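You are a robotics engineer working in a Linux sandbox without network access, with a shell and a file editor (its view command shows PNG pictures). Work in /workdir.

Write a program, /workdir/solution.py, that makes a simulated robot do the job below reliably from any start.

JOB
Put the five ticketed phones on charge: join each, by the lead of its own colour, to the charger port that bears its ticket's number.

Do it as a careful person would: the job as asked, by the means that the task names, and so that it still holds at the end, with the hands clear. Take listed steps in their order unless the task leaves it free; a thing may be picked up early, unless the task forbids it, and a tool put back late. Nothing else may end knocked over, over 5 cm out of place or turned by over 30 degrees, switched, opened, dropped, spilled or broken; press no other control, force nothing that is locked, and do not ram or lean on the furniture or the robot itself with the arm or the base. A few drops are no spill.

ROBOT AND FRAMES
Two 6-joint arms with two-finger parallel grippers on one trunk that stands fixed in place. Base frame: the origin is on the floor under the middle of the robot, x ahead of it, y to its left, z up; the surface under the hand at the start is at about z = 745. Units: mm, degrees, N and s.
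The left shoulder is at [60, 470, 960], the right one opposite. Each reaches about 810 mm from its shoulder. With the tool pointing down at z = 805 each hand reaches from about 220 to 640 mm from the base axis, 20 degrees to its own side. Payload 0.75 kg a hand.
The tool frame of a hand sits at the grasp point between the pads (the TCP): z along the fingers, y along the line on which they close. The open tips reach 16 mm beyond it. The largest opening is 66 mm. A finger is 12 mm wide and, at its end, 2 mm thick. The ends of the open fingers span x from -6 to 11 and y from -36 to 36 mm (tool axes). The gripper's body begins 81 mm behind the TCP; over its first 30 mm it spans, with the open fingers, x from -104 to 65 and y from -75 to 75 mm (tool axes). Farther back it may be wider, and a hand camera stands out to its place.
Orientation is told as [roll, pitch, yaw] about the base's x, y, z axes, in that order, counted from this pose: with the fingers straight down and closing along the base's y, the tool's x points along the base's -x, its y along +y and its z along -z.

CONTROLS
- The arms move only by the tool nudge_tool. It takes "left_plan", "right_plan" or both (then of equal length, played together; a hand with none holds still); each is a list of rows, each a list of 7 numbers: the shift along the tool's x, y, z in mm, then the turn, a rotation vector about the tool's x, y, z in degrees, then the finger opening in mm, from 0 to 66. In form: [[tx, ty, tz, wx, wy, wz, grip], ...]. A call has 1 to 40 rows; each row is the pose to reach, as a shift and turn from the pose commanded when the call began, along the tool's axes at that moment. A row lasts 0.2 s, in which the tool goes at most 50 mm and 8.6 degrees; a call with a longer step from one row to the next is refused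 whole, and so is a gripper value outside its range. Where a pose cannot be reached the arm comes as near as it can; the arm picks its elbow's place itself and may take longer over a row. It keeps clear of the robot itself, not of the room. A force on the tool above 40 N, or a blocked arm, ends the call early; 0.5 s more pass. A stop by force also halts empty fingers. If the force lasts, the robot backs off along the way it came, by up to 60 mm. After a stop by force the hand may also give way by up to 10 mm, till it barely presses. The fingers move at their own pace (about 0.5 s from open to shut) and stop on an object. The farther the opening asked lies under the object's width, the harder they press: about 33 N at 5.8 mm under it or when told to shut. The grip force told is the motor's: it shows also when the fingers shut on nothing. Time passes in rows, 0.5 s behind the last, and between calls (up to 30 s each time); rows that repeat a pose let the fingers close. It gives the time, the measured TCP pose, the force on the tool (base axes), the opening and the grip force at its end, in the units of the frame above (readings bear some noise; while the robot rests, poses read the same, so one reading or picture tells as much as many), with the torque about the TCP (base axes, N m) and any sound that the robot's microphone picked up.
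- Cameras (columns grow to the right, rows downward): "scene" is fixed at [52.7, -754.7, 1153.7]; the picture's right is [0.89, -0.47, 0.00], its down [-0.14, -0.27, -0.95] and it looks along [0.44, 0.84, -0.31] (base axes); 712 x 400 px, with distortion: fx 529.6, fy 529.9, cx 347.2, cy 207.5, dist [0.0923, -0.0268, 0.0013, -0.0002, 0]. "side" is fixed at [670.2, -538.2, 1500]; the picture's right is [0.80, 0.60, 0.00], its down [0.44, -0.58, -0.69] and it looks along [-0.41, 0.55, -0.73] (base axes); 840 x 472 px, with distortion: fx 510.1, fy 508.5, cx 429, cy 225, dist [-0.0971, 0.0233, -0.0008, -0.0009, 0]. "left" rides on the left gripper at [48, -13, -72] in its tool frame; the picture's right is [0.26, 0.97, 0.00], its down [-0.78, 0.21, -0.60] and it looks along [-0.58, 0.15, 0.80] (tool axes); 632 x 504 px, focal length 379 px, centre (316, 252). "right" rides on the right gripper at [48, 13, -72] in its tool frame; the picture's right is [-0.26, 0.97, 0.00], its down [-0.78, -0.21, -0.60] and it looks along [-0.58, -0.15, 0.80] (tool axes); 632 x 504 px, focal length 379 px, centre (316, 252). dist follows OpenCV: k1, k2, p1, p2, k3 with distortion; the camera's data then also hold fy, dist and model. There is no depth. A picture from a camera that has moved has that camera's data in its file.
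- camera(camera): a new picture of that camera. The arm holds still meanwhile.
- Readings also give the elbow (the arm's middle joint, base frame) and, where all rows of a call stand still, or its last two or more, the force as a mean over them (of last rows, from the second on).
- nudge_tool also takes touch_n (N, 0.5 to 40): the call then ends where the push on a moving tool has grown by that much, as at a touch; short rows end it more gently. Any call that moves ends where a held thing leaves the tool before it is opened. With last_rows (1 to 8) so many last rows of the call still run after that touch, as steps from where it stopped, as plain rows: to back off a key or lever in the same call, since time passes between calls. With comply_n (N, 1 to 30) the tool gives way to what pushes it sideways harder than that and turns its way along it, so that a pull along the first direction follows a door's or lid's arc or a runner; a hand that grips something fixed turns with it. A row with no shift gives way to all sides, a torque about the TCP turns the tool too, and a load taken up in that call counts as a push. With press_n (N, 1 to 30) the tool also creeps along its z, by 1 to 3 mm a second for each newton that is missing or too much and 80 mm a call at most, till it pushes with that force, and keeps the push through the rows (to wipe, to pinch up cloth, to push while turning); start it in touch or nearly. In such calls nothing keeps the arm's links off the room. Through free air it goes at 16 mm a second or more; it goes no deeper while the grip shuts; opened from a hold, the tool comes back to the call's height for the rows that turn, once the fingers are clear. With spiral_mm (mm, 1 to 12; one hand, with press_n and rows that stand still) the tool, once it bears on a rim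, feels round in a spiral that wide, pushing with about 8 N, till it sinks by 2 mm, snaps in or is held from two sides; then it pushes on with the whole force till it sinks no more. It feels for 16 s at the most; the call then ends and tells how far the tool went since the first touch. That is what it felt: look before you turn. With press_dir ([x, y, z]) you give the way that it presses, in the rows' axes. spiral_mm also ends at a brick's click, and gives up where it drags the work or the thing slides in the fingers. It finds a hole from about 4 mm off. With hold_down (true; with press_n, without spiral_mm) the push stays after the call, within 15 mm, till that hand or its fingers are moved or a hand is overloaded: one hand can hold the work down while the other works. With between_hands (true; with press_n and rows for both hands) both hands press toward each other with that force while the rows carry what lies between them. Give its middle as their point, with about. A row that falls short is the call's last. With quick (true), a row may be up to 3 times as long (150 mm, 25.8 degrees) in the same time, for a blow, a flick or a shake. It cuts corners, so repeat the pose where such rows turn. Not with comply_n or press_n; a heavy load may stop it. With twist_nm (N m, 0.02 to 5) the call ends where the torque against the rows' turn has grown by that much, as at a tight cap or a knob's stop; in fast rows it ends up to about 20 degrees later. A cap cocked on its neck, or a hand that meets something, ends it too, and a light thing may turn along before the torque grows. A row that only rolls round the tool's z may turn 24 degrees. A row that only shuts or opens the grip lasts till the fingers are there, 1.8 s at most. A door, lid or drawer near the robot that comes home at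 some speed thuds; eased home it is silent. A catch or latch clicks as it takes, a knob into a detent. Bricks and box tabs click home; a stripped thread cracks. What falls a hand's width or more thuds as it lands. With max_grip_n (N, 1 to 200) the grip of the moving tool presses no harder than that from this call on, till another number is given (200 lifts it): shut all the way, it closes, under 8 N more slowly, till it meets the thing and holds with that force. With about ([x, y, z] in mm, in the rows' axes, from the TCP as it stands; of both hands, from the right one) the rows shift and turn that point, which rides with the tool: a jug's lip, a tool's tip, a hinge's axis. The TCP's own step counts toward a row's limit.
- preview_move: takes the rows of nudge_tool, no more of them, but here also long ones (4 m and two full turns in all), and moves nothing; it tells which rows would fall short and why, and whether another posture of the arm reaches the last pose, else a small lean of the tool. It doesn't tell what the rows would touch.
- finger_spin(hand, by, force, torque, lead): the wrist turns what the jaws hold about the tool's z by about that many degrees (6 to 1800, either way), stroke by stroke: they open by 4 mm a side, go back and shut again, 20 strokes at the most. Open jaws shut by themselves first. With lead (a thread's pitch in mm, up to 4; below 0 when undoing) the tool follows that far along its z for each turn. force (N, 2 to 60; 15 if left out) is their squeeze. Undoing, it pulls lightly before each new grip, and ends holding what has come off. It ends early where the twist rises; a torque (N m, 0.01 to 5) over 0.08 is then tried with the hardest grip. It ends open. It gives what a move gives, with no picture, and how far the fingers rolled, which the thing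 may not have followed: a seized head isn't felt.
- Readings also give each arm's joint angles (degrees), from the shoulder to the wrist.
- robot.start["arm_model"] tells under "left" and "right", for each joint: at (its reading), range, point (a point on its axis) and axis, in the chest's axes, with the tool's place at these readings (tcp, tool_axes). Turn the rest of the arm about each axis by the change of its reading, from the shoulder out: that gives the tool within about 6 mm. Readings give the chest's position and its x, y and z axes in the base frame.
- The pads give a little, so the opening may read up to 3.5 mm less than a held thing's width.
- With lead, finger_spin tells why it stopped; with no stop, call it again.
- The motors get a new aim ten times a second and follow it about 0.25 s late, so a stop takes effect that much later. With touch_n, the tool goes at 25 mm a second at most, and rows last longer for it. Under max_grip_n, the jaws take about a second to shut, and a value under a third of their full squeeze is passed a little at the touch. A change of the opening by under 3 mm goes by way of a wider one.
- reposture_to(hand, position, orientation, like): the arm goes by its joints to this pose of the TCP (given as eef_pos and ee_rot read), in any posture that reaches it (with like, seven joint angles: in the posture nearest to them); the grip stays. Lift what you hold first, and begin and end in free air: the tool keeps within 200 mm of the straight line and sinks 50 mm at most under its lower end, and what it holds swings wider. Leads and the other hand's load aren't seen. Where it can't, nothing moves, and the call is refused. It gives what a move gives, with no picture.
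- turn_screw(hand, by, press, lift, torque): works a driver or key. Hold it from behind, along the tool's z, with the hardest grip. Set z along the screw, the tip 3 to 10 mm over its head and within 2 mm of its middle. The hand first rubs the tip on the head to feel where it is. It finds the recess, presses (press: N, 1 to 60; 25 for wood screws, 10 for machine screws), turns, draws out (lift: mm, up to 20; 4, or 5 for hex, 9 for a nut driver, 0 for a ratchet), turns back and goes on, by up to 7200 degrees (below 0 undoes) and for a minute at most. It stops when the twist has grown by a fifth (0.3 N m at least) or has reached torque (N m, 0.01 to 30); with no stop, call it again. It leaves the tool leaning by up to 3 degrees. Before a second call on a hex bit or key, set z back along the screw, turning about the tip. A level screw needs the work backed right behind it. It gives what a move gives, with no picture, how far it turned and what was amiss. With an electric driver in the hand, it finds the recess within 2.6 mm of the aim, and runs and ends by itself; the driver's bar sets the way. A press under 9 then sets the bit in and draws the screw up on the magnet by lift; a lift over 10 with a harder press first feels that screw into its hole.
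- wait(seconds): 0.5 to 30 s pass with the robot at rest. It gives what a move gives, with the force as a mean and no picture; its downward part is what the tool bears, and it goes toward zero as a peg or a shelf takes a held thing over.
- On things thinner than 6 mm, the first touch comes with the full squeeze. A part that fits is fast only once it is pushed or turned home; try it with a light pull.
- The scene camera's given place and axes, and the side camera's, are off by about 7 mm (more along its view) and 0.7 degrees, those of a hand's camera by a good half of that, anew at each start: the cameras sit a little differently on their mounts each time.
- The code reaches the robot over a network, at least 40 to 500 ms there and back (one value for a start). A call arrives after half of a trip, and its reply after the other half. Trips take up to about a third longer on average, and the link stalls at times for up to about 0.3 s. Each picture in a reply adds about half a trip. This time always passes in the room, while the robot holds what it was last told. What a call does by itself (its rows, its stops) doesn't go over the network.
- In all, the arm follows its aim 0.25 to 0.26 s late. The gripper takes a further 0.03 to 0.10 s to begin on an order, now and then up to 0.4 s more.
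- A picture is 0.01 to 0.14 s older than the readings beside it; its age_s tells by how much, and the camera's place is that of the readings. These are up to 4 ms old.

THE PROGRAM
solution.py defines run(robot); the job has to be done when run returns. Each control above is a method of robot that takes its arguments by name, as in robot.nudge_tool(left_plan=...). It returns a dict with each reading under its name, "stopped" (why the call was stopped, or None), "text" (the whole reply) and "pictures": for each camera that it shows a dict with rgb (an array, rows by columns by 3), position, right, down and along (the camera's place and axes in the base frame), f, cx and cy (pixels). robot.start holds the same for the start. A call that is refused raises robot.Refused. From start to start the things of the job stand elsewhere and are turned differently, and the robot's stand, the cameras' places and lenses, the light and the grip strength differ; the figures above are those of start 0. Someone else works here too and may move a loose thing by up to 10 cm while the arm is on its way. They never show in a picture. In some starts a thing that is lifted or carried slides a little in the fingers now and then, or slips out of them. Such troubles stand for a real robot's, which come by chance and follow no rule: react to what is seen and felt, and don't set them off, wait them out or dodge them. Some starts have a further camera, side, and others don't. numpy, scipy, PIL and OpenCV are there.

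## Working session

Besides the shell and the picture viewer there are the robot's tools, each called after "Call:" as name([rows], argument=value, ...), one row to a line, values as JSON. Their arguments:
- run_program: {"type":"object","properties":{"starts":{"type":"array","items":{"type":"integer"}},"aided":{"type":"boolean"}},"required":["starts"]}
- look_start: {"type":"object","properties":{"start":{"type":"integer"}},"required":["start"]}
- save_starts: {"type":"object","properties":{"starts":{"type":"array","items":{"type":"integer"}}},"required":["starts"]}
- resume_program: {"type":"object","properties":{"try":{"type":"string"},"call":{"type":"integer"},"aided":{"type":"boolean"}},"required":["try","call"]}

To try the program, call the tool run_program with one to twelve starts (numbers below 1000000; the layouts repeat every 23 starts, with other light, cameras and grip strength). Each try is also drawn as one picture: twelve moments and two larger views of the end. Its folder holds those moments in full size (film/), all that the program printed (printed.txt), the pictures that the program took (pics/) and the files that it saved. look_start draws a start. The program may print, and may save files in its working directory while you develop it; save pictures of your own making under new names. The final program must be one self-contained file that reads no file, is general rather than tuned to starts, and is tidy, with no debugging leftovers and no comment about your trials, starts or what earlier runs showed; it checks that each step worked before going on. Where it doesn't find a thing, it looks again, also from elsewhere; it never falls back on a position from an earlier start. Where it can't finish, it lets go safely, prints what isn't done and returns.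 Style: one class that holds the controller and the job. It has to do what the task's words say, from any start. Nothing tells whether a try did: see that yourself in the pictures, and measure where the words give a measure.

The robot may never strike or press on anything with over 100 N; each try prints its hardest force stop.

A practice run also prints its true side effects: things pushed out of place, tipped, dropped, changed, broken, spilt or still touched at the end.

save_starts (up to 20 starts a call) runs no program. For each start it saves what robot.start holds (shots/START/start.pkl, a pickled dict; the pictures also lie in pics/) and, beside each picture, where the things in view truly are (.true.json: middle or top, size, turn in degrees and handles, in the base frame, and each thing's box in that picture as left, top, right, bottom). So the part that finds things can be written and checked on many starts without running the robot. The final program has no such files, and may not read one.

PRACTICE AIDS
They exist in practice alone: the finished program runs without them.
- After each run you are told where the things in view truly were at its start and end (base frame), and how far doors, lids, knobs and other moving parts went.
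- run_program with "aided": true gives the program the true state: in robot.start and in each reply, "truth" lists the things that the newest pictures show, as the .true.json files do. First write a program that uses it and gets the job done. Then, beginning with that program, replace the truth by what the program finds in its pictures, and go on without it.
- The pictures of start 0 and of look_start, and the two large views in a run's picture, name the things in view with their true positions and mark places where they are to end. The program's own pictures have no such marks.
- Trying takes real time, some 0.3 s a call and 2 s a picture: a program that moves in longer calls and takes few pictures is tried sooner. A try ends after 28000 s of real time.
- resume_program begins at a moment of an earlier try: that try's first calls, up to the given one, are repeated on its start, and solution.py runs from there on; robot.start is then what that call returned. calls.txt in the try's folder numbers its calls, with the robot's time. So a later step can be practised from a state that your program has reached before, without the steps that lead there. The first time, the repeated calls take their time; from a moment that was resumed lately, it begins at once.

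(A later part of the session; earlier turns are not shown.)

```bash
cd /workdir && sed -n 290,530p src/e_job.py; cat dev.py xa.py mk.sh
```

```text
            self.chart(view)
            if self.draped(arm, view, plug.lead, grid(range(10, 17), (-1, 0, 1), (14,))):
                raise RuntimeError("the fingers closed on another lead")
        arm.held, plug.in_hand, here = plug, inverse(goal) @ plug.pose, self.tool(arm)
        back = unit(here[:3, 0] * (1, 1, 0)) * np.sign(-grip.pose[0, 0]) * (25 if grip.on_body else min(15 - grip.pose[0, 3], 70))
        if not self.has_room(shifted(here, 1.3 * back), arm.width) or here[0, 3] + back[0] < ROOM[0] - 40:
            back *= 0
        self.move(arm, shifted(here, back * 0.25 + (0, 0, 5)), shifted(here, back * 0.9 + (0, 0, 14)),
                  shifted(here, back + (0, 0, 45)), stride=10)

    @staticmethod
    def judge_width(arm, plug, grip):
        """Checks by the opening of the shut fingers that they hold what they should."""
        width, (_, *section) = arm.width + PAD_GIVE, plug.size.body
        if grip.on_body and not plug.partner.seated and abs(width - plug.partner.size.body[1]) < 0.7:
            plug.pose, plug.partner.pose = plug.partner.pose, plug.pose
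            raise RuntimeError("the fingers closed on the other end of its lead")
        least, most = (section[1] - 1.3, np.hypot(*section) + 0.8) if grip.on_body else (1.5, 2.3 * SLEEVE)
        if width < least:
            plug.mistakes.append(plug.pose)
        if not least < width < most:
            raise RuntimeError("the fingers did not close on it alone")

    def lay_down(self, arm, nearby):
        """Lays the held plug on a clear place: nearby, or else within reach of the hand that plugs it in."""
        plug = arm.held
        for held_at in laying_poses(plug, arm.width + 12):
            spot = self.free_spot(arm, plug, held_at, (self.tool(arm) @ plug.in_hand)[:2, 3] if nearby else None)
            if spot is not None:
                break
        else:
            raise RuntimeError("there is no room to lay it down")
        self.travel(arm, shifted(spot @ held_at, (0, 0, 14)))
        self.move(arm, spot @ held_at, stride=4)
        plug.pose, plug.seen, plug.mistakes = spot, False, []
        plug.spots.append(spot[:2, 3])
        self.let_go(arm)

    def let_go(self, arm, spare=12):
        self.set_grip(arm, min(arm.width + spare, 66))
        arm.held, here = None, self.tool(arm)
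        self.move(arm, shifted(here, (0, 0, 14) - here[:3, 2] * 8), shifted(here, (0, 0, 25) - here[:3, 2] * 40), stride=10)

    def hand_over(self, giver, given, taken, width):
        """Passes the held plug to the other hand, which takes it across that width."""
        plug, taker = giver.held, self.other(giver)
        grip = inverse(given @ plug.in_hand) @ taken
        self.travel(giver, given)
        self.check_hold(giver, to_plug_in=False)
        goal, taker.parked = self.tool(giver) @ plug.in_hand @ grip, False
        try:
            self.move(taker, goal @ frame(shift=(0, 0, -40)), grip=width + 16)
            self.look(taker)
            self.move(taker, goal @ frame(shift=(0, 0, -14)), stride=8)
            for before in (14, 0):
                self.settle(taker, goal @ frame(shift=(0, 0, -before)), (1.5, 2, 2, 2))
            self.set_grip(taker, 0)
            if abs(taker.width + PAD_GIVE - width) > 1.5:
                raise RuntimeError("the other hand did not get hold of it")
            giver.held, taker.held = None, plug
            plug.in_hand = inverse(grip) @ frame((np.pi * round(roll_of(grip) / np.pi), 0, 0))
        finally:
            idle = taker if giver.held else giver
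            self.set_grip(idle, min(idle.width + 10, 66))
            self.move(idle, self.tool(idle) @ frame(shift=(0, 0, -45)), stride=10)
            self.park(idle)
        self.check_hold(taker, to_plug_in=False)

    def check_hold(self, arm, to_plug_in=True):
        """Looks how the plug sits between the fingers."""
        if not self.sight_held_plug(arm, self.look(arm)) or (to_plug_in and not fit_to_plug_in(arm.held)):
            raise RuntimeError("it is not held as it should be")

    def nose(self, arm):
        """Where the tip of the held plug's nose is."""
        return carry(self.tool(arm), nose_tip(arm.held))

    def line_up(self, arm, mouth, gaps):
        """Brings the tip of the plug's nose before a place at the mouth of its hole, in ever shorter steps."""
        plug = arm.held
        for gap in gaps:
            self.move(arm, seat_of(plug, gap) @ inverse(plug.in_hand), stride=6)
            self.check_hold(arm)
        for _ in range(8):
            at = self.nose(arm)
            if at[0] > -3.5 and np.abs(at[1:] - mouth).max() < 0.6:
                break
            self.trim(arm, nose_tip(plug), (min(0.5 * at[0], -2), *mouth))

    def feed(self, arm, mouth):
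        """Feeds the nose forward in short steps and pushes the harder, the more it is held up; True if it snaps in.

        Each joint is sent beyond its place by what it yields under the push, so that the push stays straight.
        """
        wrist, way, drift = arm.command[3:], np.zeros(3), np.zeros(3)
        push, depth, inside, self.snapped = 0.0, -np.inf, False, False
        for count in range(36):
            at, shift = self.leverage(arm, nose_tip(arm.held))
            if not inside and at[0] > ENTERED:
                inside, mouth = True, at[1:]
            gained, depth = at[0] - depth, at[0]
            if gained < 0.4:
                push += 2.5 if inside else 2 if depth > -1.5 else 0.7
            if self.snapped or push > np.interp(depth, (0, ENTERED), (PUSH_FEELING, PUSH_HOME)) or np.linalg.norm(arm.force) > 30:
                break
            miss = mouth - at[1:]
            if inside:
                miss -= np.clip(miss, -0.4, 0.4)
            step = np.linalg.solve(shift[:, :3], np.r_[1.0, miss])
            way = np.where(np.abs(step) > SMALLEST_STEP, np.sign(step), way)
            drift += np.linalg.solve(shift[:, :3], np.r_[0, miss]) * 0.8 * (count > 0)
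            sag, friction = self.softness(arm, arm.joints)
            command = np.r_[(arm.joints + sag)[:3] + step + drift + way * (friction[:3] - 0.08 * DEG), wrist]
            self.send(arm, [command + push * shift[0] / STIFFNESS])
        slack = np.r_[(arm.joints + self.softness(arm, arm.joints)[0])[:3], wrist]
        self.send(arm, [(arm.command + slack) / 2, slack])
        return self.snapped and depth > ENTERED

    def plug_in(self, arm):
        plug = arm.held
        self.travel(arm, shifted(seat_of(plug, 28) @ inverse(plug.in_hand), (0, 0, 15)))
        for attempt, aside in enumerate(FEELING):
            mouth = np.add((plug.hole, HOLE_HEIGHT), aside)
            self.line_up(arm, mouth, (13,) if attempt else (24, 13))
            plug.seated = self.feed(arm, mouth)
            if not plug.seated:
                self.check_hold(arm)
                plug.seated = self.nose(arm)[0] > plug.size.nose[0] - 1
            if plug.seated:
                return self.let_go(arm, 8 if plug.kind == "large" else 16)
        raise RuntimeError("it did not go into its hole")

    def advance(self, plug):
        """Takes a plug into its hole, or else to a place from where that can be done."""
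        self.find(plug)
        leg = self.plan_leg(plug)
        arms = sorted(self.arms, key=lambda arm: arm is not leg.arm)
        if leg.grip.cost > 2:
            self.look_down(carry(plug.pose, (-65, 0, 0)), NEAR_LOOK, arms)
            leg = self.plan_leg(plug)
        arm, grip = leg.arm, leg.grip
        spot = self.free_spot(arm, plug, shifted(grip.pose, (0, 0, 4))) if grip.on_body and leg.way == "laid down" else None
        if spot is not None:
            self.look_down((-150, spot[1, 3]), WIDE_LOOK, arms)
        plug.ways.append(leg.way)
        self.pick(arm, plug, grip)
        if not grip.on_body:
            return self.lay_down(arm, nearby=True)
        view = self.look(arm)
        seen = self.sight_held_plug(arm, view)
        self.chart(view)
        body = carry(plug.in_hand, grid(range(-20, 0, 2), range(-4, 5, 2), (0, 3)))
        if self.draped(arm, view, plug.lead, body) or not (seen or abs(arm.width + PAD_GIVE - plug.size.body[1]) < 1):
            raise RuntimeError("something else came up with it")
        for _ in range(4 * seen):
            nearer = arm is self.nearer_arms(plug.hole)[0]
            if fit_to_plug_in(plug) and self.ease_at_hole(arm, plug, inverse(plug.in_hand)) > (3 if nearer or leg.way == "direct" else 15):
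                return self.plug_in(arm)
            poses = self.plan_pass(arm, nearer)
            if poses is None:
                break
            self.hand_over(arm, *poses, plug.size.body[1 + nearer])
            arm = self.other(arm)
        self.lay_down(arm, nearby=leg.way == "direct")

    def recover(self, arm):
        """Brings a hand that was at work back to a safe state, empty and above the table."""
        plug, here = arm.held, self.tool(arm)
        if plug:
            plug.pose, plug.seen = frame((0, 0, heading(here @ plug.in_hand)), (min(here[0, 3], -20), here[1, 3], 0)), False
            with contextlib.suppress(*self.troubles):
                if not (plug.kind == "small" and self.nose(arm)[0] > 1.5):
                    self.move(arm, shifted(here, (-15 * (here[0, 3] > -60), 0, 1)), stride=5)
                    if arm.width > 0.8:
                        return self.lay_down(arm, nearby=True)
        if plug or here[2, 3] < TRAVEL_HEIGHT - 15:
            with contextlib.suppress(*self.troubles):
                self.let_go(arm, 8)

    # ------------------------------------------------------------------ the job

    def is_home(self, plug):
        """Looks whether a plug still sits fully in its hole; where other leads hide it, its snap is trusted."""
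        arm, evidence = self.nearer_arms(plug.hole)[0], 0
        for back, height, pitch in ((-70, 150, -5), (-60, 115, -5), (-85, 105, -20)):
            goal = hand_pose((back, plug.hole, height), pitch=pitch)
            if self.ease(arm, goal, SCANT):
                self.travel(arm, goal, grip=66)
                view = self.look(arm)
                self.chart(view)
                presence, gap = self.sight_seat(view, plug)
                if gap is not None and gap < (2.0 if self.popped else 2.6):
                    return True
                evidence += presence if gap is None else -2
        return evidence > -0.7

    def inspect(self):
        """Looks at every plug that is taken to be in its hole; those that are not count as loose again."""
        self.views = []
        for plug in sorted(self.plugs, key=lambda plug: plug.hole):
            if plug.seated and not self.is_home(plug):
                plug.seated, plug.seen, plug.pose = False, False, frame(shift=(-50, plug.hole, 0))
        self.popped = False

    def take_turn(self, plug):
        """Gets a plug one step on, and looks over the others when all seem to be in or one was heard to come out."""
        plug.turns += 1
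        try:
            self.advance(plug)
        except self.troubles as trouble:
            print(f"Setback with the {plug.kind} plug for bay {plug.lead.number + 1}: {trouble}")
            plug.setbacks += 1
            for arm in self.arms:
                self.recover(arm)
                with contextlib.suppress(*self.troubles):
                    self.park(arm)
        for _ in range(3):
            if self.popped or all(each.seated for each in self.plugs):
                with contextlib.suppress(*self.troubles):
                    return self.inspect()

    def work(self):
        try:
            self.survey()
            order = self.working_order()
            for _ in range(TURNS):
                loose = [plug for plug in order if not plug.seated]
                if loose:
                    self.take_turn(min(loose, key=lambda plug: plug.turns // TURNS_IN_A_ROW))
        except self.troubles as trouble:
            print("Given up:", trouble)
        for arm in self.arms:
            with contextlib.suppress(*self.troubles):
                self.park(arm)
        for plug in self.plugs:
            if not plug.seated:
                print(f"Not done: the {plug.kind} plug for bay {plug.lead.number + 1} is not plugged in.")


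import pickle, os, time, traceback
np.set_printoptions(suppress=True, linewidth=200, precision=1)
COL = ['purple', 'green', 'blue', 'yellow', 'red']
def say(*a): print(*a, file=open('notes.txt', 'a'))
def fmt(T): return '%s %s' % (T[:3, 3].round(1), Rotation.from_matrix(T[:3, :3] * [-1, 1, -1]).as_euler('xyz', degrees=True).round(1))
def fmp(T): return 'None' if T is None else '%s %s' % (T[:3, 3].round(1), Rotation.from_matrix(T[:3, :3]).as_euler('xyz', degrees=True).round(1))
def nm(p): return '%s %s' % (p.kind, COL[p.lead.number])
class Spy:
    def __init__(s, robot): s.r = robot; s.start = robot.start; s.n = 0; s.truth = {}; s.last = robot.start; s.Refused = robot.Refused; s.c = None; s.tn = {}
    def __getattr__(s, name):
        f = getattr(s.r, name)
        def call(**k):
            rep = f(**k); s.n += 1
            for t in rep.get('truth', []):
                s.truth[t['name']] = t; s.tn[t['name']] = s.n
                if 'phone' in t['name'] and s.c is None: s.c = round((t['centre'][1] - BAYS[COL.index(t['name'].split()[0])] - 5) / 50) * 50 + 5
            if name != 'camera':
                s.last = rep
                if rep.get('stopped'): say('    STOPPED', s.n, rep['stopped'])
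                if 'heard' in rep['text']: say('    heard', s.n, [l for l in rep['text'].split('\n') if 'heard' in l])
            return rep
        return call
class Dev(ChargingJob):
    def save(s, tag):
        d = {k: v for k, v in s.__dict__.items() if k not in ('robot', 'views', 'troubles')}
        pickle.dump((s.robot.n, d), open('ck%04d.pkl' % s.robot.n, 'wb')); say('CK', s.robot.n, 't%.0f' % s.robot.last['time'], tag)
    def follow(s, arm, path):
        q0 = arm.joints
        try: super().follow(arm, path)
        finally: say('  #%d %s t%.0f' % (s.robot.n, arm.name[0], s.robot.last['time']), fmt(s.tool(arm)), 'want', ((path[-1] - q0)[:3] / DEG * 100).round().astype(int), 'miss', ((arm.joints - path[-1]) / DEG * 100).round().astype(int), 'F', arm.force, 'w', arm.width, 'j5 %.0f' % (arm.joints[4] / DEG), s.robot.last['stopped'] or '')
    def trim(s, arm, point, place):
        super().trim(arm, point, place); say('     trim to', np.array(place), 'off', carry(s.tool(arm), point) - place)
    def sight_rack(s, arm, view):
        a = s.tool(arm); view.n = s.robot.n
        pickle.dump((s.robot.n, s.arms.index(arm) if False else int(arm is s.arms[1]), {k: v for k, v in s.__dict__.items() if k not in ('robot', 'table', 'views', 'troubles')}, {k: t for k, t in s.robot.truth.items() if s.robot.tn[k] == s.robot.n}, s.robot.c), open('looks.pkl', 'ab'))
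        n = super().sight_rack(arm, view); d = twist(inverse(a) @ s.tool(arm))
        say('  #%d look %s' % (s.robot.n, arm.name[0]), n, (d[:3] / DEG).round(1), d[3:].round(1)); return n
    def survey(s):
        super().survey()
        for p in s.plugs: say('SURVEY', nm(p), p.hole, fmp(p.pose), true_plug(s, p, 99))
    def take_turn(s, plug):
        super().take_turn(plug); say('TRIED', nm(plug), plug.seated, 't%.0f' % s.robot.last['time'])
    def advance(s, plug, *a):
        s.save('ADVANCE ' + nm(plug))
        if s.robot.last['time'] > s.limit: raise TimeoutError
        try: return super().advance(plug, *a)
        except Exception as e: say('SETBACK', nm(plug), repr(e)); raise
    def find(s, plug):
        super().find(plug); say(' found', nm(plug), fmp(plug.pose), true_plug(s, plug))
    def spot_plug(s, plug):
        t = time.process_time(); f = super().spot_plug(plug)
        say('   fit', nm(plug), f and '%s q %.2f (%.2f %.2f) m %.2f looks %d' % (fmp(f.pose), f.quality, f.score, f.share, f.merit, f.close_looks), 'cpu %.1f' % (time.process_time() - t))
        return f
    def approach(s, arm, plug, grip):
        g = super().approach(arm, plug, grip); say('   approach', fmp(plug.pose), true_plug(s, plug), 'goal', fmt(g)); return g
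    def settle(s, arm, goal, tolerance):
        r = super().settle(arm, goal, tolerance); say('   settled %.1f above' % r); return r
    def sight_seat(s, view, plug):
        r = super().sight_seat(view, plug); say('   seat', nm(plug), r, true_plug(s, plug)); return r
    def plan_pass(s, giver, front):
        t = time.process_time(); p = super().plan_pass(giver, front); say(' MEETING', front, np.round(covered_by(inverse(giver.held.in_hand)), 1), p and (fmt(p[0]), fmt(p[1])), 'cpu %.1f' % (time.process_time() - t)); return p
    def hand_over(s, giver, *a):
        say(' PASS from', giver.name); r = super().hand_over(giver, *a); say(' PASSED t%.0f' % s.robot.last['time']); return r
    def draped(s, *a):
        r = super().draped(*a)
        if r: say('   DRAPED')
        return r
    def recover(s, arm):
        say('   recover', arm.name); super().recover(arm)
    def working_order(s):
        c = s.crossings(); say('CROSS', ['%s/%s %d:%d' % (COL[a], COL[b], c[a, b], c[b, a]) for a in range(5) for b in range(a) if c[a, b] + c[b, a]])
        o = super().working_order(); say('ORDER', [nm(p) for p in o]); return o
    def plan_leg(s, plug):
        t = time.process_time(); l = super().plan_leg(plug); say(' leg', l.arm.name, l.way, 'cost %.1f grip %.1f' % (l.cost, l.grip.cost), fmt(l.grip.pose), l.grip.opening, 'body' if l.grip.on_body else 'CABLE', 'cpu %.1f' % (time.process_time() - t)); return l
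    def free_spot(s, *a):
        t = time.process_time(); p = super().free_spot(*a); say(' spot', fmp(p), 'cpu %.1f' % (time.process_time() - t)); return p
    def set_grip(s, arm, width):
        super().set_grip(arm, width); say(' grip', width, '->', arm.width, s.robot.last[arm.name + '_grip_force'], 'F', arm.force)
    def sight_held_plug(s, arm, view):
        ok = super().sight_held_plug(arm, view); p = arm.held
        say(' held', ok, fmt(inverse(p.in_hand)), ok and round(p.fit.share, 2), fmp(s.tool(arm) @ p.in_hand), true_plug(s, p)); return ok
    def send(s, arm, commands):
        try: super().send(arm, commands)
        finally:
            if s.feeding: p = arm.held; say('      #%d tip' % s.robot.n, carry(s.tool(arm), nose_tip(p)) - (0, p.hole, 40), 'F', arm.force, 'M', (arm.torque * 1000).round(), 'e', ((arm.command - arm.joints - s.softness(arm, arm.joints)[0]) / DEG).round(1), 'w', arm.width)
    feeding = False; limit = 1e9
    def feed(s, arm, mouth):
        p = arm.held; a = carry(s.tool(arm), nose_tip(p)) - (0, p.hole, 40); s.feeding = True; n = s.robot.n
        try: d = super().feed(arm, mouth)
        finally: s.feeding = False
        say(' FEED', arm.name, nm(p), mouth - (p.hole, 40), 'from', a, 'to', carry(s.tool(arm), nose_tip(p)) - (0, p.hole, 40), 'SNAP' if s.snapped else 'no', d, 'calls', s.robot.n - n)
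        if s.peek:
            keep = p.in_hand, arm.state, arm.covariance; s.sight_held_plug(arm, s.look(arm)); p.in_hand, arm.state, arm.covariance = keep
        return d
    peek = False
    def inspect(s):
        s.save('INSPECT'); super().inspect(); say('INSPECTED', [nm(p) for p in s.plugs if not p.seated])
def resume(robot, path):
    j = Dev.__new__(Dev); n, d = pickle.load(open(path, 'rb')); j.__dict__.update(d); j.robot = Spy(robot); j.robot.n = n; j.views = []; j.troubles = (RuntimeError, robot.Refused)
    for arm in j.arms:
        if arm.name + '_eef_pos' in robot.start:
            q = arm.joints; j.take_readings(arm, robot.start); arm.command = arm.command + arm.joints - q
    return j
def true_plug(j, plug, age=0):
    name = nm(plug) + ' plug'; t = j.robot.truth.get(name)
    if not t or j.robot.tn[name] < j.robot.n - age: return ''
    a = (t['yaw'] + 90) * DEG; d = (plug.size.body[0] - plug.size.nose[0]) / 2
    return 'TRUE %s yaw %s tilt %s' % ((np.array(t['centre']) - (525, j.robot.c or 0, 745) + (d * np.cos(a), d * np.sin(a), 0)).round(1), t['yaw'] + 90, '%s z%s' % (t.get('tilt'), np.array(t.get('foot_top_z', [0, 0])) - 745))
def run(robot):
    Dev.limit = 1800
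    try: Dev(Spy(robot)).work()
    except TimeoutError: say('TIMEOUT')
    except Exception: say(traceback.format_exc()); raise
    say('END')
#!/bin/bash
cd /workdir && cat src/[a-y]_*.py dev.py "$1" > solution.py && python -m py_compile solution.py
```

```bash
cd /workdir && cat s1.py; python s1.py 020 12 3; cat g1.py; cat g0.py
```

```text
import sys,re,glob
run=sys.argv[1]; only=sys.argv[2:]
for d in sorted(glob.glob(f'runs/{run}_start*'),key=lambda d:int(d.split('start')[1])):
    if only and d.split('start')[1] not in only: continue
    print('==',d); cur=''
    for l in open(d+'/notes.txt'):
        l=l.rstrip()
        if l.startswith(('CROSS',)): print(l)
        elif l.startswith('CK'):
            if cur: print(cur)
            cur=l[3:].replace('ADVANCE ','')
        elif l.startswith(' found'):
            m=re.search(r'\[([^\]]*)\] \[([^\]]*)\]',l); p=[round(float(x)) for x in m[1].split()]; a=[round(float(x)) for x in m[2].split()]; cur+=f' {p}{a}'.replace(', ',',')
        elif l.startswith(' leg'): w=l.split(); cur=re.sub(r' <[^>]*>$','',cur)+' <%s %s %s%s>'%(w[1][0],w[2],w[w.index('grip')+1],' CABLE' if 'CABLE' in l else '')
        elif l.startswith(' PASS from'): cur+=' P'
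        elif l.startswith(' MEETING') and 'None' in l: cur+=' nomeet'
        elif l.startswith(' FEED'): cur+=' SNAP' if 'SNAP' in l else ' f'
        elif l.startswith('SETBACK'): cur+=' !'+l.split('(',1)[1][1:45]
        elif 'pop' in l and 'heard' in l: cur+=' POP'
        elif l.startswith('INSPECTED'): cur+=l[9:]
        elif l.startswith(('TIMEOUT','Traceback')): cur+=' '+l
    print(cur)
== runs/020_start3
CROSS ['blue/green 427:363']
37 t68 small blue [-49,192,3][0,2,29] <l passed 0.0> P SNAP
91 t176 large blue [-154,142,4][0,-1,66] <l direct 0.1> SNAP
144 t251 large red [-54,24,5][0,-4,44] <l direct 0.1> SNAP
186 t306 small red [-51,-24,4][0,1,20] <l direct 0.3> SNAP
226 t359 small purple [-77,-196,4][0,0,2] <r direct 0.1> SNAP
264 t412 large purple [-78,-141,4][0,-2,21] <r passed 0.6> P !it is not held as it should be')
299 t483 large purple [-117,-140,5][1,29,-34] <r passed 0.7> nomeet
321 t530 large purple [-61,-182,4][0,0,-49] <l direct 0.7> SNAP
365 t593 small green [-100,-74,5][-1,-3,22] <r direct 3.3> !the fingers came down on something')
385 t637 small green [-98,-75,3][0,12,16] <r direct 1.6> !the fingers came down on something')
402 t673 small green [-95,-74,3][0,14,14] <r direct 1.8> f SNAP
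473 t763 large green [-10,-178,5][0,18,49] <r laid 12.7 CABLE> !the fingers did not close on it alone')
501 t815 large green [-10,-163,6][0,-3,53] <r laid 15.7 CABLE> !the fingers did not close on it alone')
519 t846 large green [-10,-175,5][0,0,53] <r laid 16.1 CABLE> !no hand reaches it')
526 t859 large green [-10,-175,6][0,-2,54] <r laid 8.6 CABLE> !no hand reaches it')
533 t872 large green [-10,-175,7][0,-4,54] <l laid 4.5 CABLE> !the fingers did not close on it alone')
555 t913 large green [-11,-174,7][0,-4,51] <l laid 4.6 CABLE> !the fingers closed on another lead')
576 t952 large green [-11,-174,7][0,-5,51] <r laid 6.3 CABLE>
596 t984 large green [-118,-188,18][0,4,-171] <r laid 6.3> !the fingers came down on something')
651 t1142 large green [-104,-264,18][0,0,-88] <r passed 10.7> !the fingers came down on something')
703 t1284 large green [-198,-160,8][0,0,136] <r passed 4.8> nomeet
729 t1348 large yellow [-96,-238,5][-1,2,10] <r laid 1.1> !the fingers came down on something')
747 t1388 large yellow [-93,-248,4][-1,-1,9] <r laid 1.1> POP nomeet
770 t1435 INSPECT ['large green', 'small blue', 'large yellow', 'small yellow']
797 t1474 small blue [-42,-128,35][0,4,-4] <r direct 0.4> f
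863 t1587 large yellow [-114,-2,3][0,-2,62] <l direct 0.3> SNAP
908 t1650 small yellow [-108,-280,3][1,-1,-56] <r passed 0.0> P SNAP
963 t1739 large green [-188,-102,6][-1,-2,75] <l laid 1.3> nomeet
985 t1778 large green [-115,16,6][0,-3,54] <l direct 0.9> SNAP
1031 t1838 INSPECT []
== runs/020_start12
CROSS ['blue/green 91:32']
37 t78 large red [-51,-3,6][0,-1,11] <r direct 0.1> SNAP
84 t181 small red [-41,-54,4][0,1,10] <r laid 0.1> nomeet
104 t229 small red [-113,55,3][-1,1,62] <l direct 0.3> SNAP
142 t296 small purple [-47,-191,4][0,1,-1] <r direct 0.3> SNAP
181 t360 large purple [-45,-136,4][0,2,15] <r direct 0.4> SNAP
227 t430 small blue [-63,248,4][0,0,23] <l passed 0.0> P SNAP
278 t529 large blue [-120,267,3][-2,-1,78] <l passed 0.0> P SNAP
333 t634 small green [-89,97,4][0,0,6] <l passed 8.0> !something else came up with it') POP
391 t824 INSPECT ['large green', 'small green', 'large yellow', 'small yellow', 'small red']
408 t855 small red [-30,180,3][0,1,23] <l direct 0.1> SNAP
448 t916 small green [-125,86,3][0,4,37] <r direct 2.9> SNAP
492 t992 large green [-193,90,4][0,0,94] <l direct 0.1> SNAP
540 t1075 large yellow [-66,-274,5][-1,-4,27] <r passed 0.0> !something else came up with it')
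560 t1118 large yellow [-137,-252,3][0,0,37] <r passed 4.8> !something else came up with it')
583 t1170 large yellow [-196,-217,7][0,-6,58] <r passed 5.4> !something else came up with it')
605 t1214 large yellow [-163,-188,4][0,-1,60] <r passed 0.4> P SNAP
665 t1320 small yellow [-188,-270,8][89,-4,-108] <r passed 4.6> !the fingers did not close on it alone')
692 t1380 small yellow [-182,-257,5][90,10,-105] <r passed 0.8> P SNAP
748 t1479 INSPECT []
import sys,re,off,numpy as np
run=sys.argv[1]; L=off.looks(run)
cks=[(int(m[1]),m[2]) for l in open(f'runs/{run}/notes.txt') if (m:=re.match(r'CK (\d+) t\d+ (.*)',l))]
last={}; ci=0; cur=''
for n,((_,a,d,truth,c),p) in L.items():
    while ci<len(cks) and cks[ci][0]<n:
        if cks[ci][1]!=cur: print('--',cks[ci])
        cur=cks[ci][1]; ci+=1
    for k,t in truth.items():
        if 'plug' not in k or c is None: continue
        P=np.array(t['centre'])-(525,c,745)
        if k[:-5] in cur: last[k]=(P,n); continue
        if k in last and np.linalg.norm(P-last[k][0])>15: print(f'     #{last[k][1]}..{n}',k,last[k][0],'->',P,'yaw',t['yaw']+90,'tilt',t.get('tilt'),np.array(t.get('foot_top_z',[0,0]))-745); last[k]=(P,n)
        elif k not in last: last[k]=(P,n)
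        else: last[k]=(last[k][0],n)
import sys,glob,cv2,numpy as np,pickle,os
def picmap(run):
    c=f'tmp/pm_{run}.pkl'
    if os.path.exists(c): return pickle.load(open(c,'rb'))
    import off
    m={n:e[1] for n,e in off.looks(run).items()}; pickle.dump(m,open(c,'wb')); return m
def sheet(run,ns,cols=4,w=420,out='tmp/m.png'):
    ims=[]; M=picmap(run)
    for n in ns:
        p=M[n]
        im=cv2.imread(p); im=cv2.resize(im,(w,int(w*im.shape[0]/im.shape[1])),interpolation=cv2.INTER_AREA); cv2.putText(im,f'{n}{p.split("_")[-1][0]}',(5,20),0,0.7,(0,255,255),2); ims.append(im)
    while len(ims)%cols: ims.append(0*ims[0])
    cv2.imwrite(out,np.vstack([np.hstack(ims[i:i+cols]) for i in range(0,len(ims),cols)]))
if __name__=='__main__':
    run=sys.argv[1]; ns=[]
    if os.path.exists('tmp/m.png'): os.remove('tmp/m.png')
    for a in sys.argv[2:]:
        if '-' in a: lo,hi=map(int,a.split('-')); ns+=[n for n in picmap(run) if lo<=n<=hi]
        else: ns.append(int(a))
    cols=2 if len(ns)<=4 else 3 if len(ns)<=9 else 4
    sheet(run,ns,cols,{2:560,3:440,4:360}[cols]); print(ns)
```

```bash
cd /workdir && python g0.py 020_start12 540-625; grep -n "" runs/020_start12/notes.txt | sed -n '/CK 540/,/CK 605/p' | cut -c1-200 | head -130
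```

```text
[543, 545, 554, 562, 564, 566, 568, 577, 585, 587, 589, 591, 599, 607, 609, 611, 620, 622, 624]
816:CK 540 t1075 ADVANCE large yellow
817:  #541 l t1080 [-198.4  359.1  219.7] [-0.1 -0.8 -0.1] want [-3341 -5598  5324] miss [ -5 -37 -21 -25 -16 -11] F [ 1.9 -1.4  0. ] w 23.9 j5 67 
818:  #542 r t1083 [ -93.5 -279.7  122.7] [-0.3  0.   0.6] want [  797  3193 -2075] miss [ -5  34  -4 -27 -14 -47] F [-1.9 -1.2  0. ] w 66.0 j5 57 
819:  #543 look r 59 [-0. -0.  0.] [-0.1  0.2  0.5]
820:   fit large yellow [ -66.1 -273.8    4.8] [-0.9 -3.9 27.2] q 0.88 (0.95 0.71) m 1.03 looks 1 cpu 0.2
821: found large yellow [ -66.1 -273.8    4.8] [-0.9 -3.9 27.2] TRUE [ -66.5 -273.2    4. ] yaw 27.0 tilt 90 z[0. 9.]
822: leg right passed cost 1.5 grip 0.0 [ 5.7  0.  13.6] [ 0. 12.  0.] 30.7918669985929 body cpu 0.1
823:  #544 r t1088 [ -51.6 -266.    74.1] [-0.3 11.7 27. ] want [ -123  1945 -2225] miss [ 15 -54  48 -26 -26  39] F [ 0.5 -0.6  0.9] w 44.9 j5 71 
824:  #545 look r 35 [ 0.  -0.1 -0. ] [-0.2  0.1  0.8]
825:   approach [ -66.3 -273.8    5.7] [-0.3  0.5 26.6] TRUE [ -66.5 -273.2    4. ] yaw 27.0 tilt 90 z[0. 9.] goal [ -61.2 -271.3   18.1] [-0.  12.  26.6]
826: grip 1 -> 0.3 22.4 F [0.3 1.  0.4]
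827:  #547 r t1092 [ -59.3 -271.1   36.5] [-0.1 11.7 27. ] want [-11 215 389] miss [  0  14 -21 -24 -25 -29] F [ 0.3 -0.1  0.2] w 0.3 j5 65 
828:   settled 2.4 above
829: grip 30.7918669985929 -> 30.9 0.1 F [-1.   0.2  0.5]
830:  #549 r t1095 [ -57.7 -269.3   18.7] [-0.2 13.  26.8] want [  17  298 -157] miss [ -7  14 -64  17 -12   3] F [-2.7 -1.3  1.6] w 30.9 j5 66 
831:     trim to [ -67.7 -274.5    3.2] off [3.4 1.8 0.8]
832:  #550 r t1096 [ -61.  -270.7   19.1] [-0.3 13.5 26.9] want [ -1 -19  67] miss [  8 -12  -4  -8  18  -1] F [ 2.8  1.3 -1.5] w 30.9 j5 66 
833:     trim to [ -67.7 -274.5    3.2] off [-0.1  0.3  1.2]
834:  #551 r t1098 [ -61.  -270.8   17.7] [-0.3 13.5 26.9] want [ -4  20 -10] miss [  3  -4  11  -1 -17   0] F [-2.3 -1.8  1.1] w 30.9 j5 66 
835:     trim to [ -67.7 -274.5    3.2] off [-0.1  0.2 -0.2]
836:   settled -0.2 above
837: grip 0 -> 16.1 33.4 F [-1.9 -1.2  0.1]
838:  #553 r t1102 [ -83.6 -282.5   62.6] [-0.3 13.6 26.9] want [   3 -905  727] miss [ 1 -4  9 -4 -4  3] F [ 2.6  1.5 -2.6] w 16.1 j5 67 
839:  #554 look r 0 [-0.  0.  0.] [0. 0. 0.]
840: held True [ 4.8 -0.2 14.1] [1.9 9.2 1.2] 0.79 [ -88.4 -285.5   48.7] [-2.2  4.4 26.1] TRUE [ -88.5 -285.2   49. ] yaw 27.0 tilt 90 z[45. 54.]
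841:   DRAPED
842:SETBACK large yellow RuntimeError('something else came up with it')
843:   recover left
844:   recover right
845:  #555 r t1104 [ -82.8 -282.    64.6] [-0.3 13.5 26.9] want [  0 -11  -2] miss [  4  -5 -18  -1  15   1] F [-0.5  0.7 -1.2] w 16.1 j5 68 
846: spot [-135. -250.    0.] [ 0.   0.  35.4] cpu 0.1
847:  #556 r t1107 [-131.7 -248.7   33.3] [ 1.7  9.6 36.8] want [ 682 -214 1119] miss [  0   2  -6 -26  50  -8] F [ 0.5 -0.4  0.5] w 16.1 j5 55 
848:  #557 r t1109 [-133.6 -249.7   19.9] [ 1.8  9.8 36.8] want [  0 182  11] miss [  3 -23  33 -24  56  -7] F [-0.6 -1.   5.1] w 16.1 j5 53 
849: grip 28.1 -> 27.7 0.0 F [-0.3 -0.8  0.9]
850:  #559 r t1114 [-125.9 -245.3   81.5] [ 1.9  9.9 37.2] want [ -12 -691 -307] miss [  2  46 -55   3   9 -39] F [-0.6  0.2 -1.9] w 27.7 j5 63 
851:  #560 r t1118 [-195.5 -379.6  219.9] [-0.  -0.2  0.4] want [-1359 -3982  2460] miss [-23 -47  12 -12  17 -63] F [ 1.8  0.2 -0.5] w 27.7 j5 68 
852:TRIED large yellow False t1118
853:CK 560 t1118 ADVANCE large yellow
854:  #561 r t1121 [-162.9 -256.6  125.1] [-0.3  0.1  0.6] want [1628 2425 -917] miss [ 19  13 -21 -21  39 -30] F [-1.6 -1.8 -0.3] w 65.6 j5 54 
855:  #562 look r 41 [-0.  0.  0.] [ 0.3 -0.1 -0.1]
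856:   fit large yellow [-137.7 -252.     4.1] [-0.1  0.  37.5] q 0.85 (0.94 0.65) m 0.85 looks 1 cpu 0.3
857:  #563 r t1124 [-208.7 -296.1  125. ] [-0.3  0.2 -0.1] want [ -43 -951 1365] miss [-33  18 -23 -14  37 -15] F [ 1.2  1.5 -0.7] w 65.6 j5 50 
858:  #564 look r 0 [-0.  0.  0.] [0. 0. 0.]
859:   fit large yellow [-136.9 -252.     3.4] [ 0.1 -0.5 36.7] q 0.85 (0.93 0.66) m 0.85 looks 2 cpu 3.1
860: found large yellow [-136.9 -252.     3.4] [ 0.1 -0.5 36.7] TRUE [-138.3 -251.9    4. ] yaw 37.0 tilt 90 z[0. 9.]
861: leg right passed cost 7.4 grip 4.9 [ 5.7  0.  13.7] [ 0. 12.  0.] 24.709325292309195 body cpu 0.6
862:  #565 r t1130 [-207.8 -291.4  125.9] [-0.3  0.2  0.3] want [ 51  60 -82] miss [ 10 -12  -7 -13  52 -15] F [-0.4 -1.7 -1. ] w 65.6 j5 50 
863:  #566 look r 37 [ 0. -0.  0.] [-0.1 -0.1 -0.1]
864: leg right passed cost 7.3 grip 4.8 [ 5.7  0.  13.7] [ 0. 12.  0.] 30.709325292309195 body cpu 0.6
865:  #567 r t1135 [-127.6 -243.    70.9] [-0.1 12.2 36.4] want [ -148  2778 -3060] miss [ 24 -44 106  -4 -44  49] F [ 0.3 -0.3  1. ] w 44.7 j5 64 
866:  #568 look r 19 [-0.   0.1 -0.1] [0.1 0.4 0.3]
867:   approach [-138.  -252.3    4.2] [-0.6  7.9 35.8] TRUE [-138.3 -251.9    4. ] yaw 37.0 tilt 90 z[0. 9.] goal [-133.2 -248.9   18.2] [ 0.  12.  35.8]
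868: grip 1 -> 0.0 26.2 F [1.1 0.2 0.2]
869:  #570 r t1139 [-132.2 -246.9   40.6] [-0.2 11.8 36.5] want [-39 215 299] miss [ 28  20 -34 -31  -9 -23] F [0.2 0.4 0.6] w 0.0 j5 59 
870:  #571 r t1141 [-133.3 -247.7   37.7] [-0.2 12.2 36.2] want [-13  32  15] miss [  9   9 -11   6  -3  23] F [0.2 0.3 1.1] w 0.0 j5 59 
871:     trim to [-139.1 -253.1   23.1] off [ 0.   1.  -0.3]
872:   settled -0.3 above
873: grip 30.709325292309195 -> 31.1 0.1 F [-1.   0.3  0.4]
874:  #573 r t1148 [-132.7 -249.1   22. ] [-0.1 13.5 35.9] want [   5  300 -165] miss [ -8 -31   2   3  14  -5] F [ 0.1 -1.5  1. ] w 31.1 j5 58 
875:     trim to [-139.1 -253.1    3.3] off [ 0.2 -0.5  4. ]
876:  #574 r t1149 [-131.5 -248.1   18.7] [-0.  13.9 36. ] want [  7  76 -40] miss [ -6  11 -42   0  34 -10] F [-1.8 -0.1  0.8] w 31.1 j5 59 
877:     trim to [-139.1 -253.1    3.3] off [1.4 0.5 0.7]
878:   settled 0.7 above
879: grip 0 -> 15.9 33.2 F [-1.5 -0.7  1.5]
880:  #576 r t1153 [-151.2 -263.5   62.8] [-0.  13.8 35.8] want [  -4 -916  628] miss [-16   0  14   1 -24   0] F [ 2.6  2.1 -1.4] w 15.9 j5 61 
881:  #577 look r 0 [-0. -0.  0.] [ 0.  0. -0.]
882: held True [ 6.3  0.  14.4] [1.4 8.6 1.5] 0.77 [-157.  -268.1   49.1] [-1.5  5.1 34.5] TRUE [-157.1 -268.2   49. ] yaw 35.0 tilt 91 z[44. 54.]
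883:   DRAPED
884:SETBACK large yellow RuntimeError('something else came up with it')
885:   recover left
886:   recover right
887:  #578 r t1155 [-149.9 -263.3   65. ] [-0.  13.8 35.8] want [  0 -12  -2] miss [ -6   0 -29  -4  27  -3] F [-0.5 -0.1 -2.3] w 15.9 j5 62 
888: spot [-195. -220.    0.] [ 0.   0.  46.9] cpu 0.1
889:  #579 r t1159 [-192.8 -216.8   32.9] [ 1.2  9.1 48.7] want [918 123 515] miss [ 19  -2  20 -29  29   6] F [0.7 0.1 0.7] w 15.9 j5 51 
890:  #580 r t1161 [-191.2 -216.3   20.6] [ 1.2  8.9 48.6] want [-19 198 -15] miss [  6 -18   1 -27  43   0] F [-2.7 -1.8  5.3] w 15.9 j5 49 
891: grip 27.9 -> 27.6 0.1 F [-0.3 -1.1  0.4]
892:  #582 r t1165 [-182.9 -214.4   83.9] [ 1.2  8.1 48.4] want [  -6 -765 -275] miss [-35  -7  28  -3 -22 -31] F [ 0.2 -0.7  0. ] w 27.6 j5 58 
893:  #583 r t1170 [-194.9 -377.1  218.9] [-0.1  0.   0.9] want [-2278 -3486  1665] miss [ 19   3 -16  -9  20 -63] F [1.5 0.4 0.3] w 27.6 j5 68 
894:TRIED large yellow False t1170
895:CK 583 t1170 ADVANCE large yellow
896:  #584 r t1172 [-220.2 -230.   122.7] [-0.3  0.1  0.4] want [2556 1989 -322] miss [-17  36   4 -11 -12 -53] F [-1.3 -1.   0.4] w 65.6 j5 51 
897:  #585 look r 59 [-0.1 -0.  -0. ] [ 0.2 -0.  -0.2]
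898:   fit large yellow [-195.6 -217.2    4.8] [ 0.  -0.6 56. ] q 0.87 (0.94 0.70) m 0.87 looks 1 cpu 0.3
899:  #586 r t1176 [-264.  -261.3  125.2] [ 0.1 -0.3  0.2] want [ 197 -882 1143] miss [ 10   3  -8 -22 -25   5] F [ 2.9  0.8 -1. ] w 65.6 j5 48 
900:  #587 look r 0 [-0.  0.  0.] [-0.  0. -0.]
901:   fit large yellow [-196.  -216.9    6.6] [-0.2 -6.  57.5] q 0.87 (0.93 0.74) m 0.87 looks 2 cpu 0.4
902: found large yellow [-196.  -216.9    6.6] [-0.2 -6.  57.5] TRUE [-195.2 -217.1    4. ] yaw 55.0 tilt 90 z[0. 9.]
903: leg right passed cost 9.2 grip 5.7 [ 5.7  0.  13.7] [ 0. 12.  0.] 30.7160514428899 body cpu 0.2
904:  #588 r t1178 [-248.3 -272.   126.1] [ 0.4 -0.4 -0.3] want [-375   79  -92] miss [ -5 -53  39  -8 -44  30] F [-1.1 -1.4  0.4] w 65.6 j5 48 
905:  #589 look r 46 [-0.  0. -0.] [ 0.2 -0.1 -0.1]
906: leg right passed cost 8.9 grip 5.4 [ 5.7  0.  13.7] [ 0. 12.  0.] 30.7160514428899 body cpu 0.2
907:  #590 r t1184 [-186.1 -200.7   74.6] [-0.1 11.9 57.3] want [  205  2779 -2863] miss [  6 -14 -43   6  45  29] F [ 0.5  0.4 -0.1] w 44.7 j5 62 
908:  #591 look r 0 [-0.  0. -0.] [ 0.  0. -0.]
909:   approach [-194.7 -217.8    3.9] [-0.   0.6 55.3] TRUE [-195.2 -217.1    4. ] yaw 55.0 tilt 90 z[0. 9.] goal [-191.5 -213.1   18.1] [ 0.  12.  55.3]
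910: grip 1 -> 0.0 25.5 F [0.8 0.7 0. ]
911:  #593 r t1188 [-193.  -212.7   30.3] [-0.2 12.2 55.4] want [-89 362 390] miss [ 33  18  10 -27 -14  39] F [0.7 0.2 0.4] w 0.0 j5 54 
912:  #594 r t1190 [-191.1 -213.    29.1] [-0.3 12.1 55.1] want [-20  35 -27] miss [ -4 -10   7  -1 -16  -3] F [-1.4 -1.7 -0.3] w 0.0 j5 54 
913:     trim to [-195.6 -219.1   14.1] off [0.4 0.1 0.3]
914:   settled 0.3 above
915: grip 30.7160514428899 -> 30.9 0.1 F [-2.2 -2.5  0.2]
916:  #596 r t1192 [-189.6 -212.    20.8] [ 0.1 12.9 55.1] want [ -1 209 -83] miss [ -1 -41  -7 -17   1  -9] F [-3.8 -3.1  7.3] w 31.3 j5 54 
917:     trim to [-195.6 -219.1    3.3] off [1.7 0.9 2.8]
918:   settled 2.8 above
919: grip 0 -> 16.1 32.9 F [-3.1 -2.6  7.6]
920:  #598 r t1197 [-201.2 -231.5   65. ] [-0.2 12.8 54.6] want [ -56 -928  576] miss [-24  33 -28 -16 -20   8] F [ 1.6  0.4 -1.6] w 15.9 j5 58 
921:  #599 look r 0 [-0. -0. -0.] [ 0. -0.  0.]
922: held True [ 8.  -0.3 16.8] [ 1.9 10.2  0.7] 0.73 [-205.7 -238.6   48.6] [-2.   2.7 54.3] TRUE [-206.2 -238.1   48. ] yaw 55.0 tilt 94 z[42. 53.]
923:   DRAPED
924:SETBACK large yellow RuntimeError('something else came up with it')
925:   recover left
926:   recover right
927:  #600 r t1199 [-199.4 -229.6   67.8] [-0.1 12.7 54.6] want [  0 -13  -3] miss [  4  -3 -47   0  34   8] F [ 0.4 -0.4 -1.8] w 15.9 j5 59 
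928: spot [-165. -190.    0.] [ 0.  0. 60.] cpu 0.1
929:  #601 r t1203 [-165.3 -186.5   34.2] [ 1.9 10.6 60.4] want [    7  1117 -1344] miss [ 14 -36 115  -1 -35  43] F [0.3 0.7 1.1] w 15.9 j5 58 
930:  #602 r t1205 [-157.9 -182.    23. ] [ 1.8 10.2 60.2] want [ -14  210 -109] miss [-12  25 -87  -7  65  31] F [-1.9 -2.6  4.8] w 15.9 j5 57 
931: grip 27.9 -> 28.0 0.0 F [-1.8 -1.9  0.5]
932:  #604 r t1209 [-153.1 -176.1   84.7] [ 1.6  9.8 60.2] want [   8 -626 -337] miss [  5  -3  42 -11 -66  23] F [-1.  -0.2 -1.8] w 28.0 j5 66 
933:  #605 r t1214 [-195.3 -378.1  220.4] [-0.1 -0.2  0.3] want [-2445 -4309  3133] miss [ 10 -33  -9 -21  28 -15] F [2.2 0.6 0.1] w 28.0 j5 68 
934:TRIED large yellow False t1214
935:CK 605 t1214 ADVANCE large yellow
```

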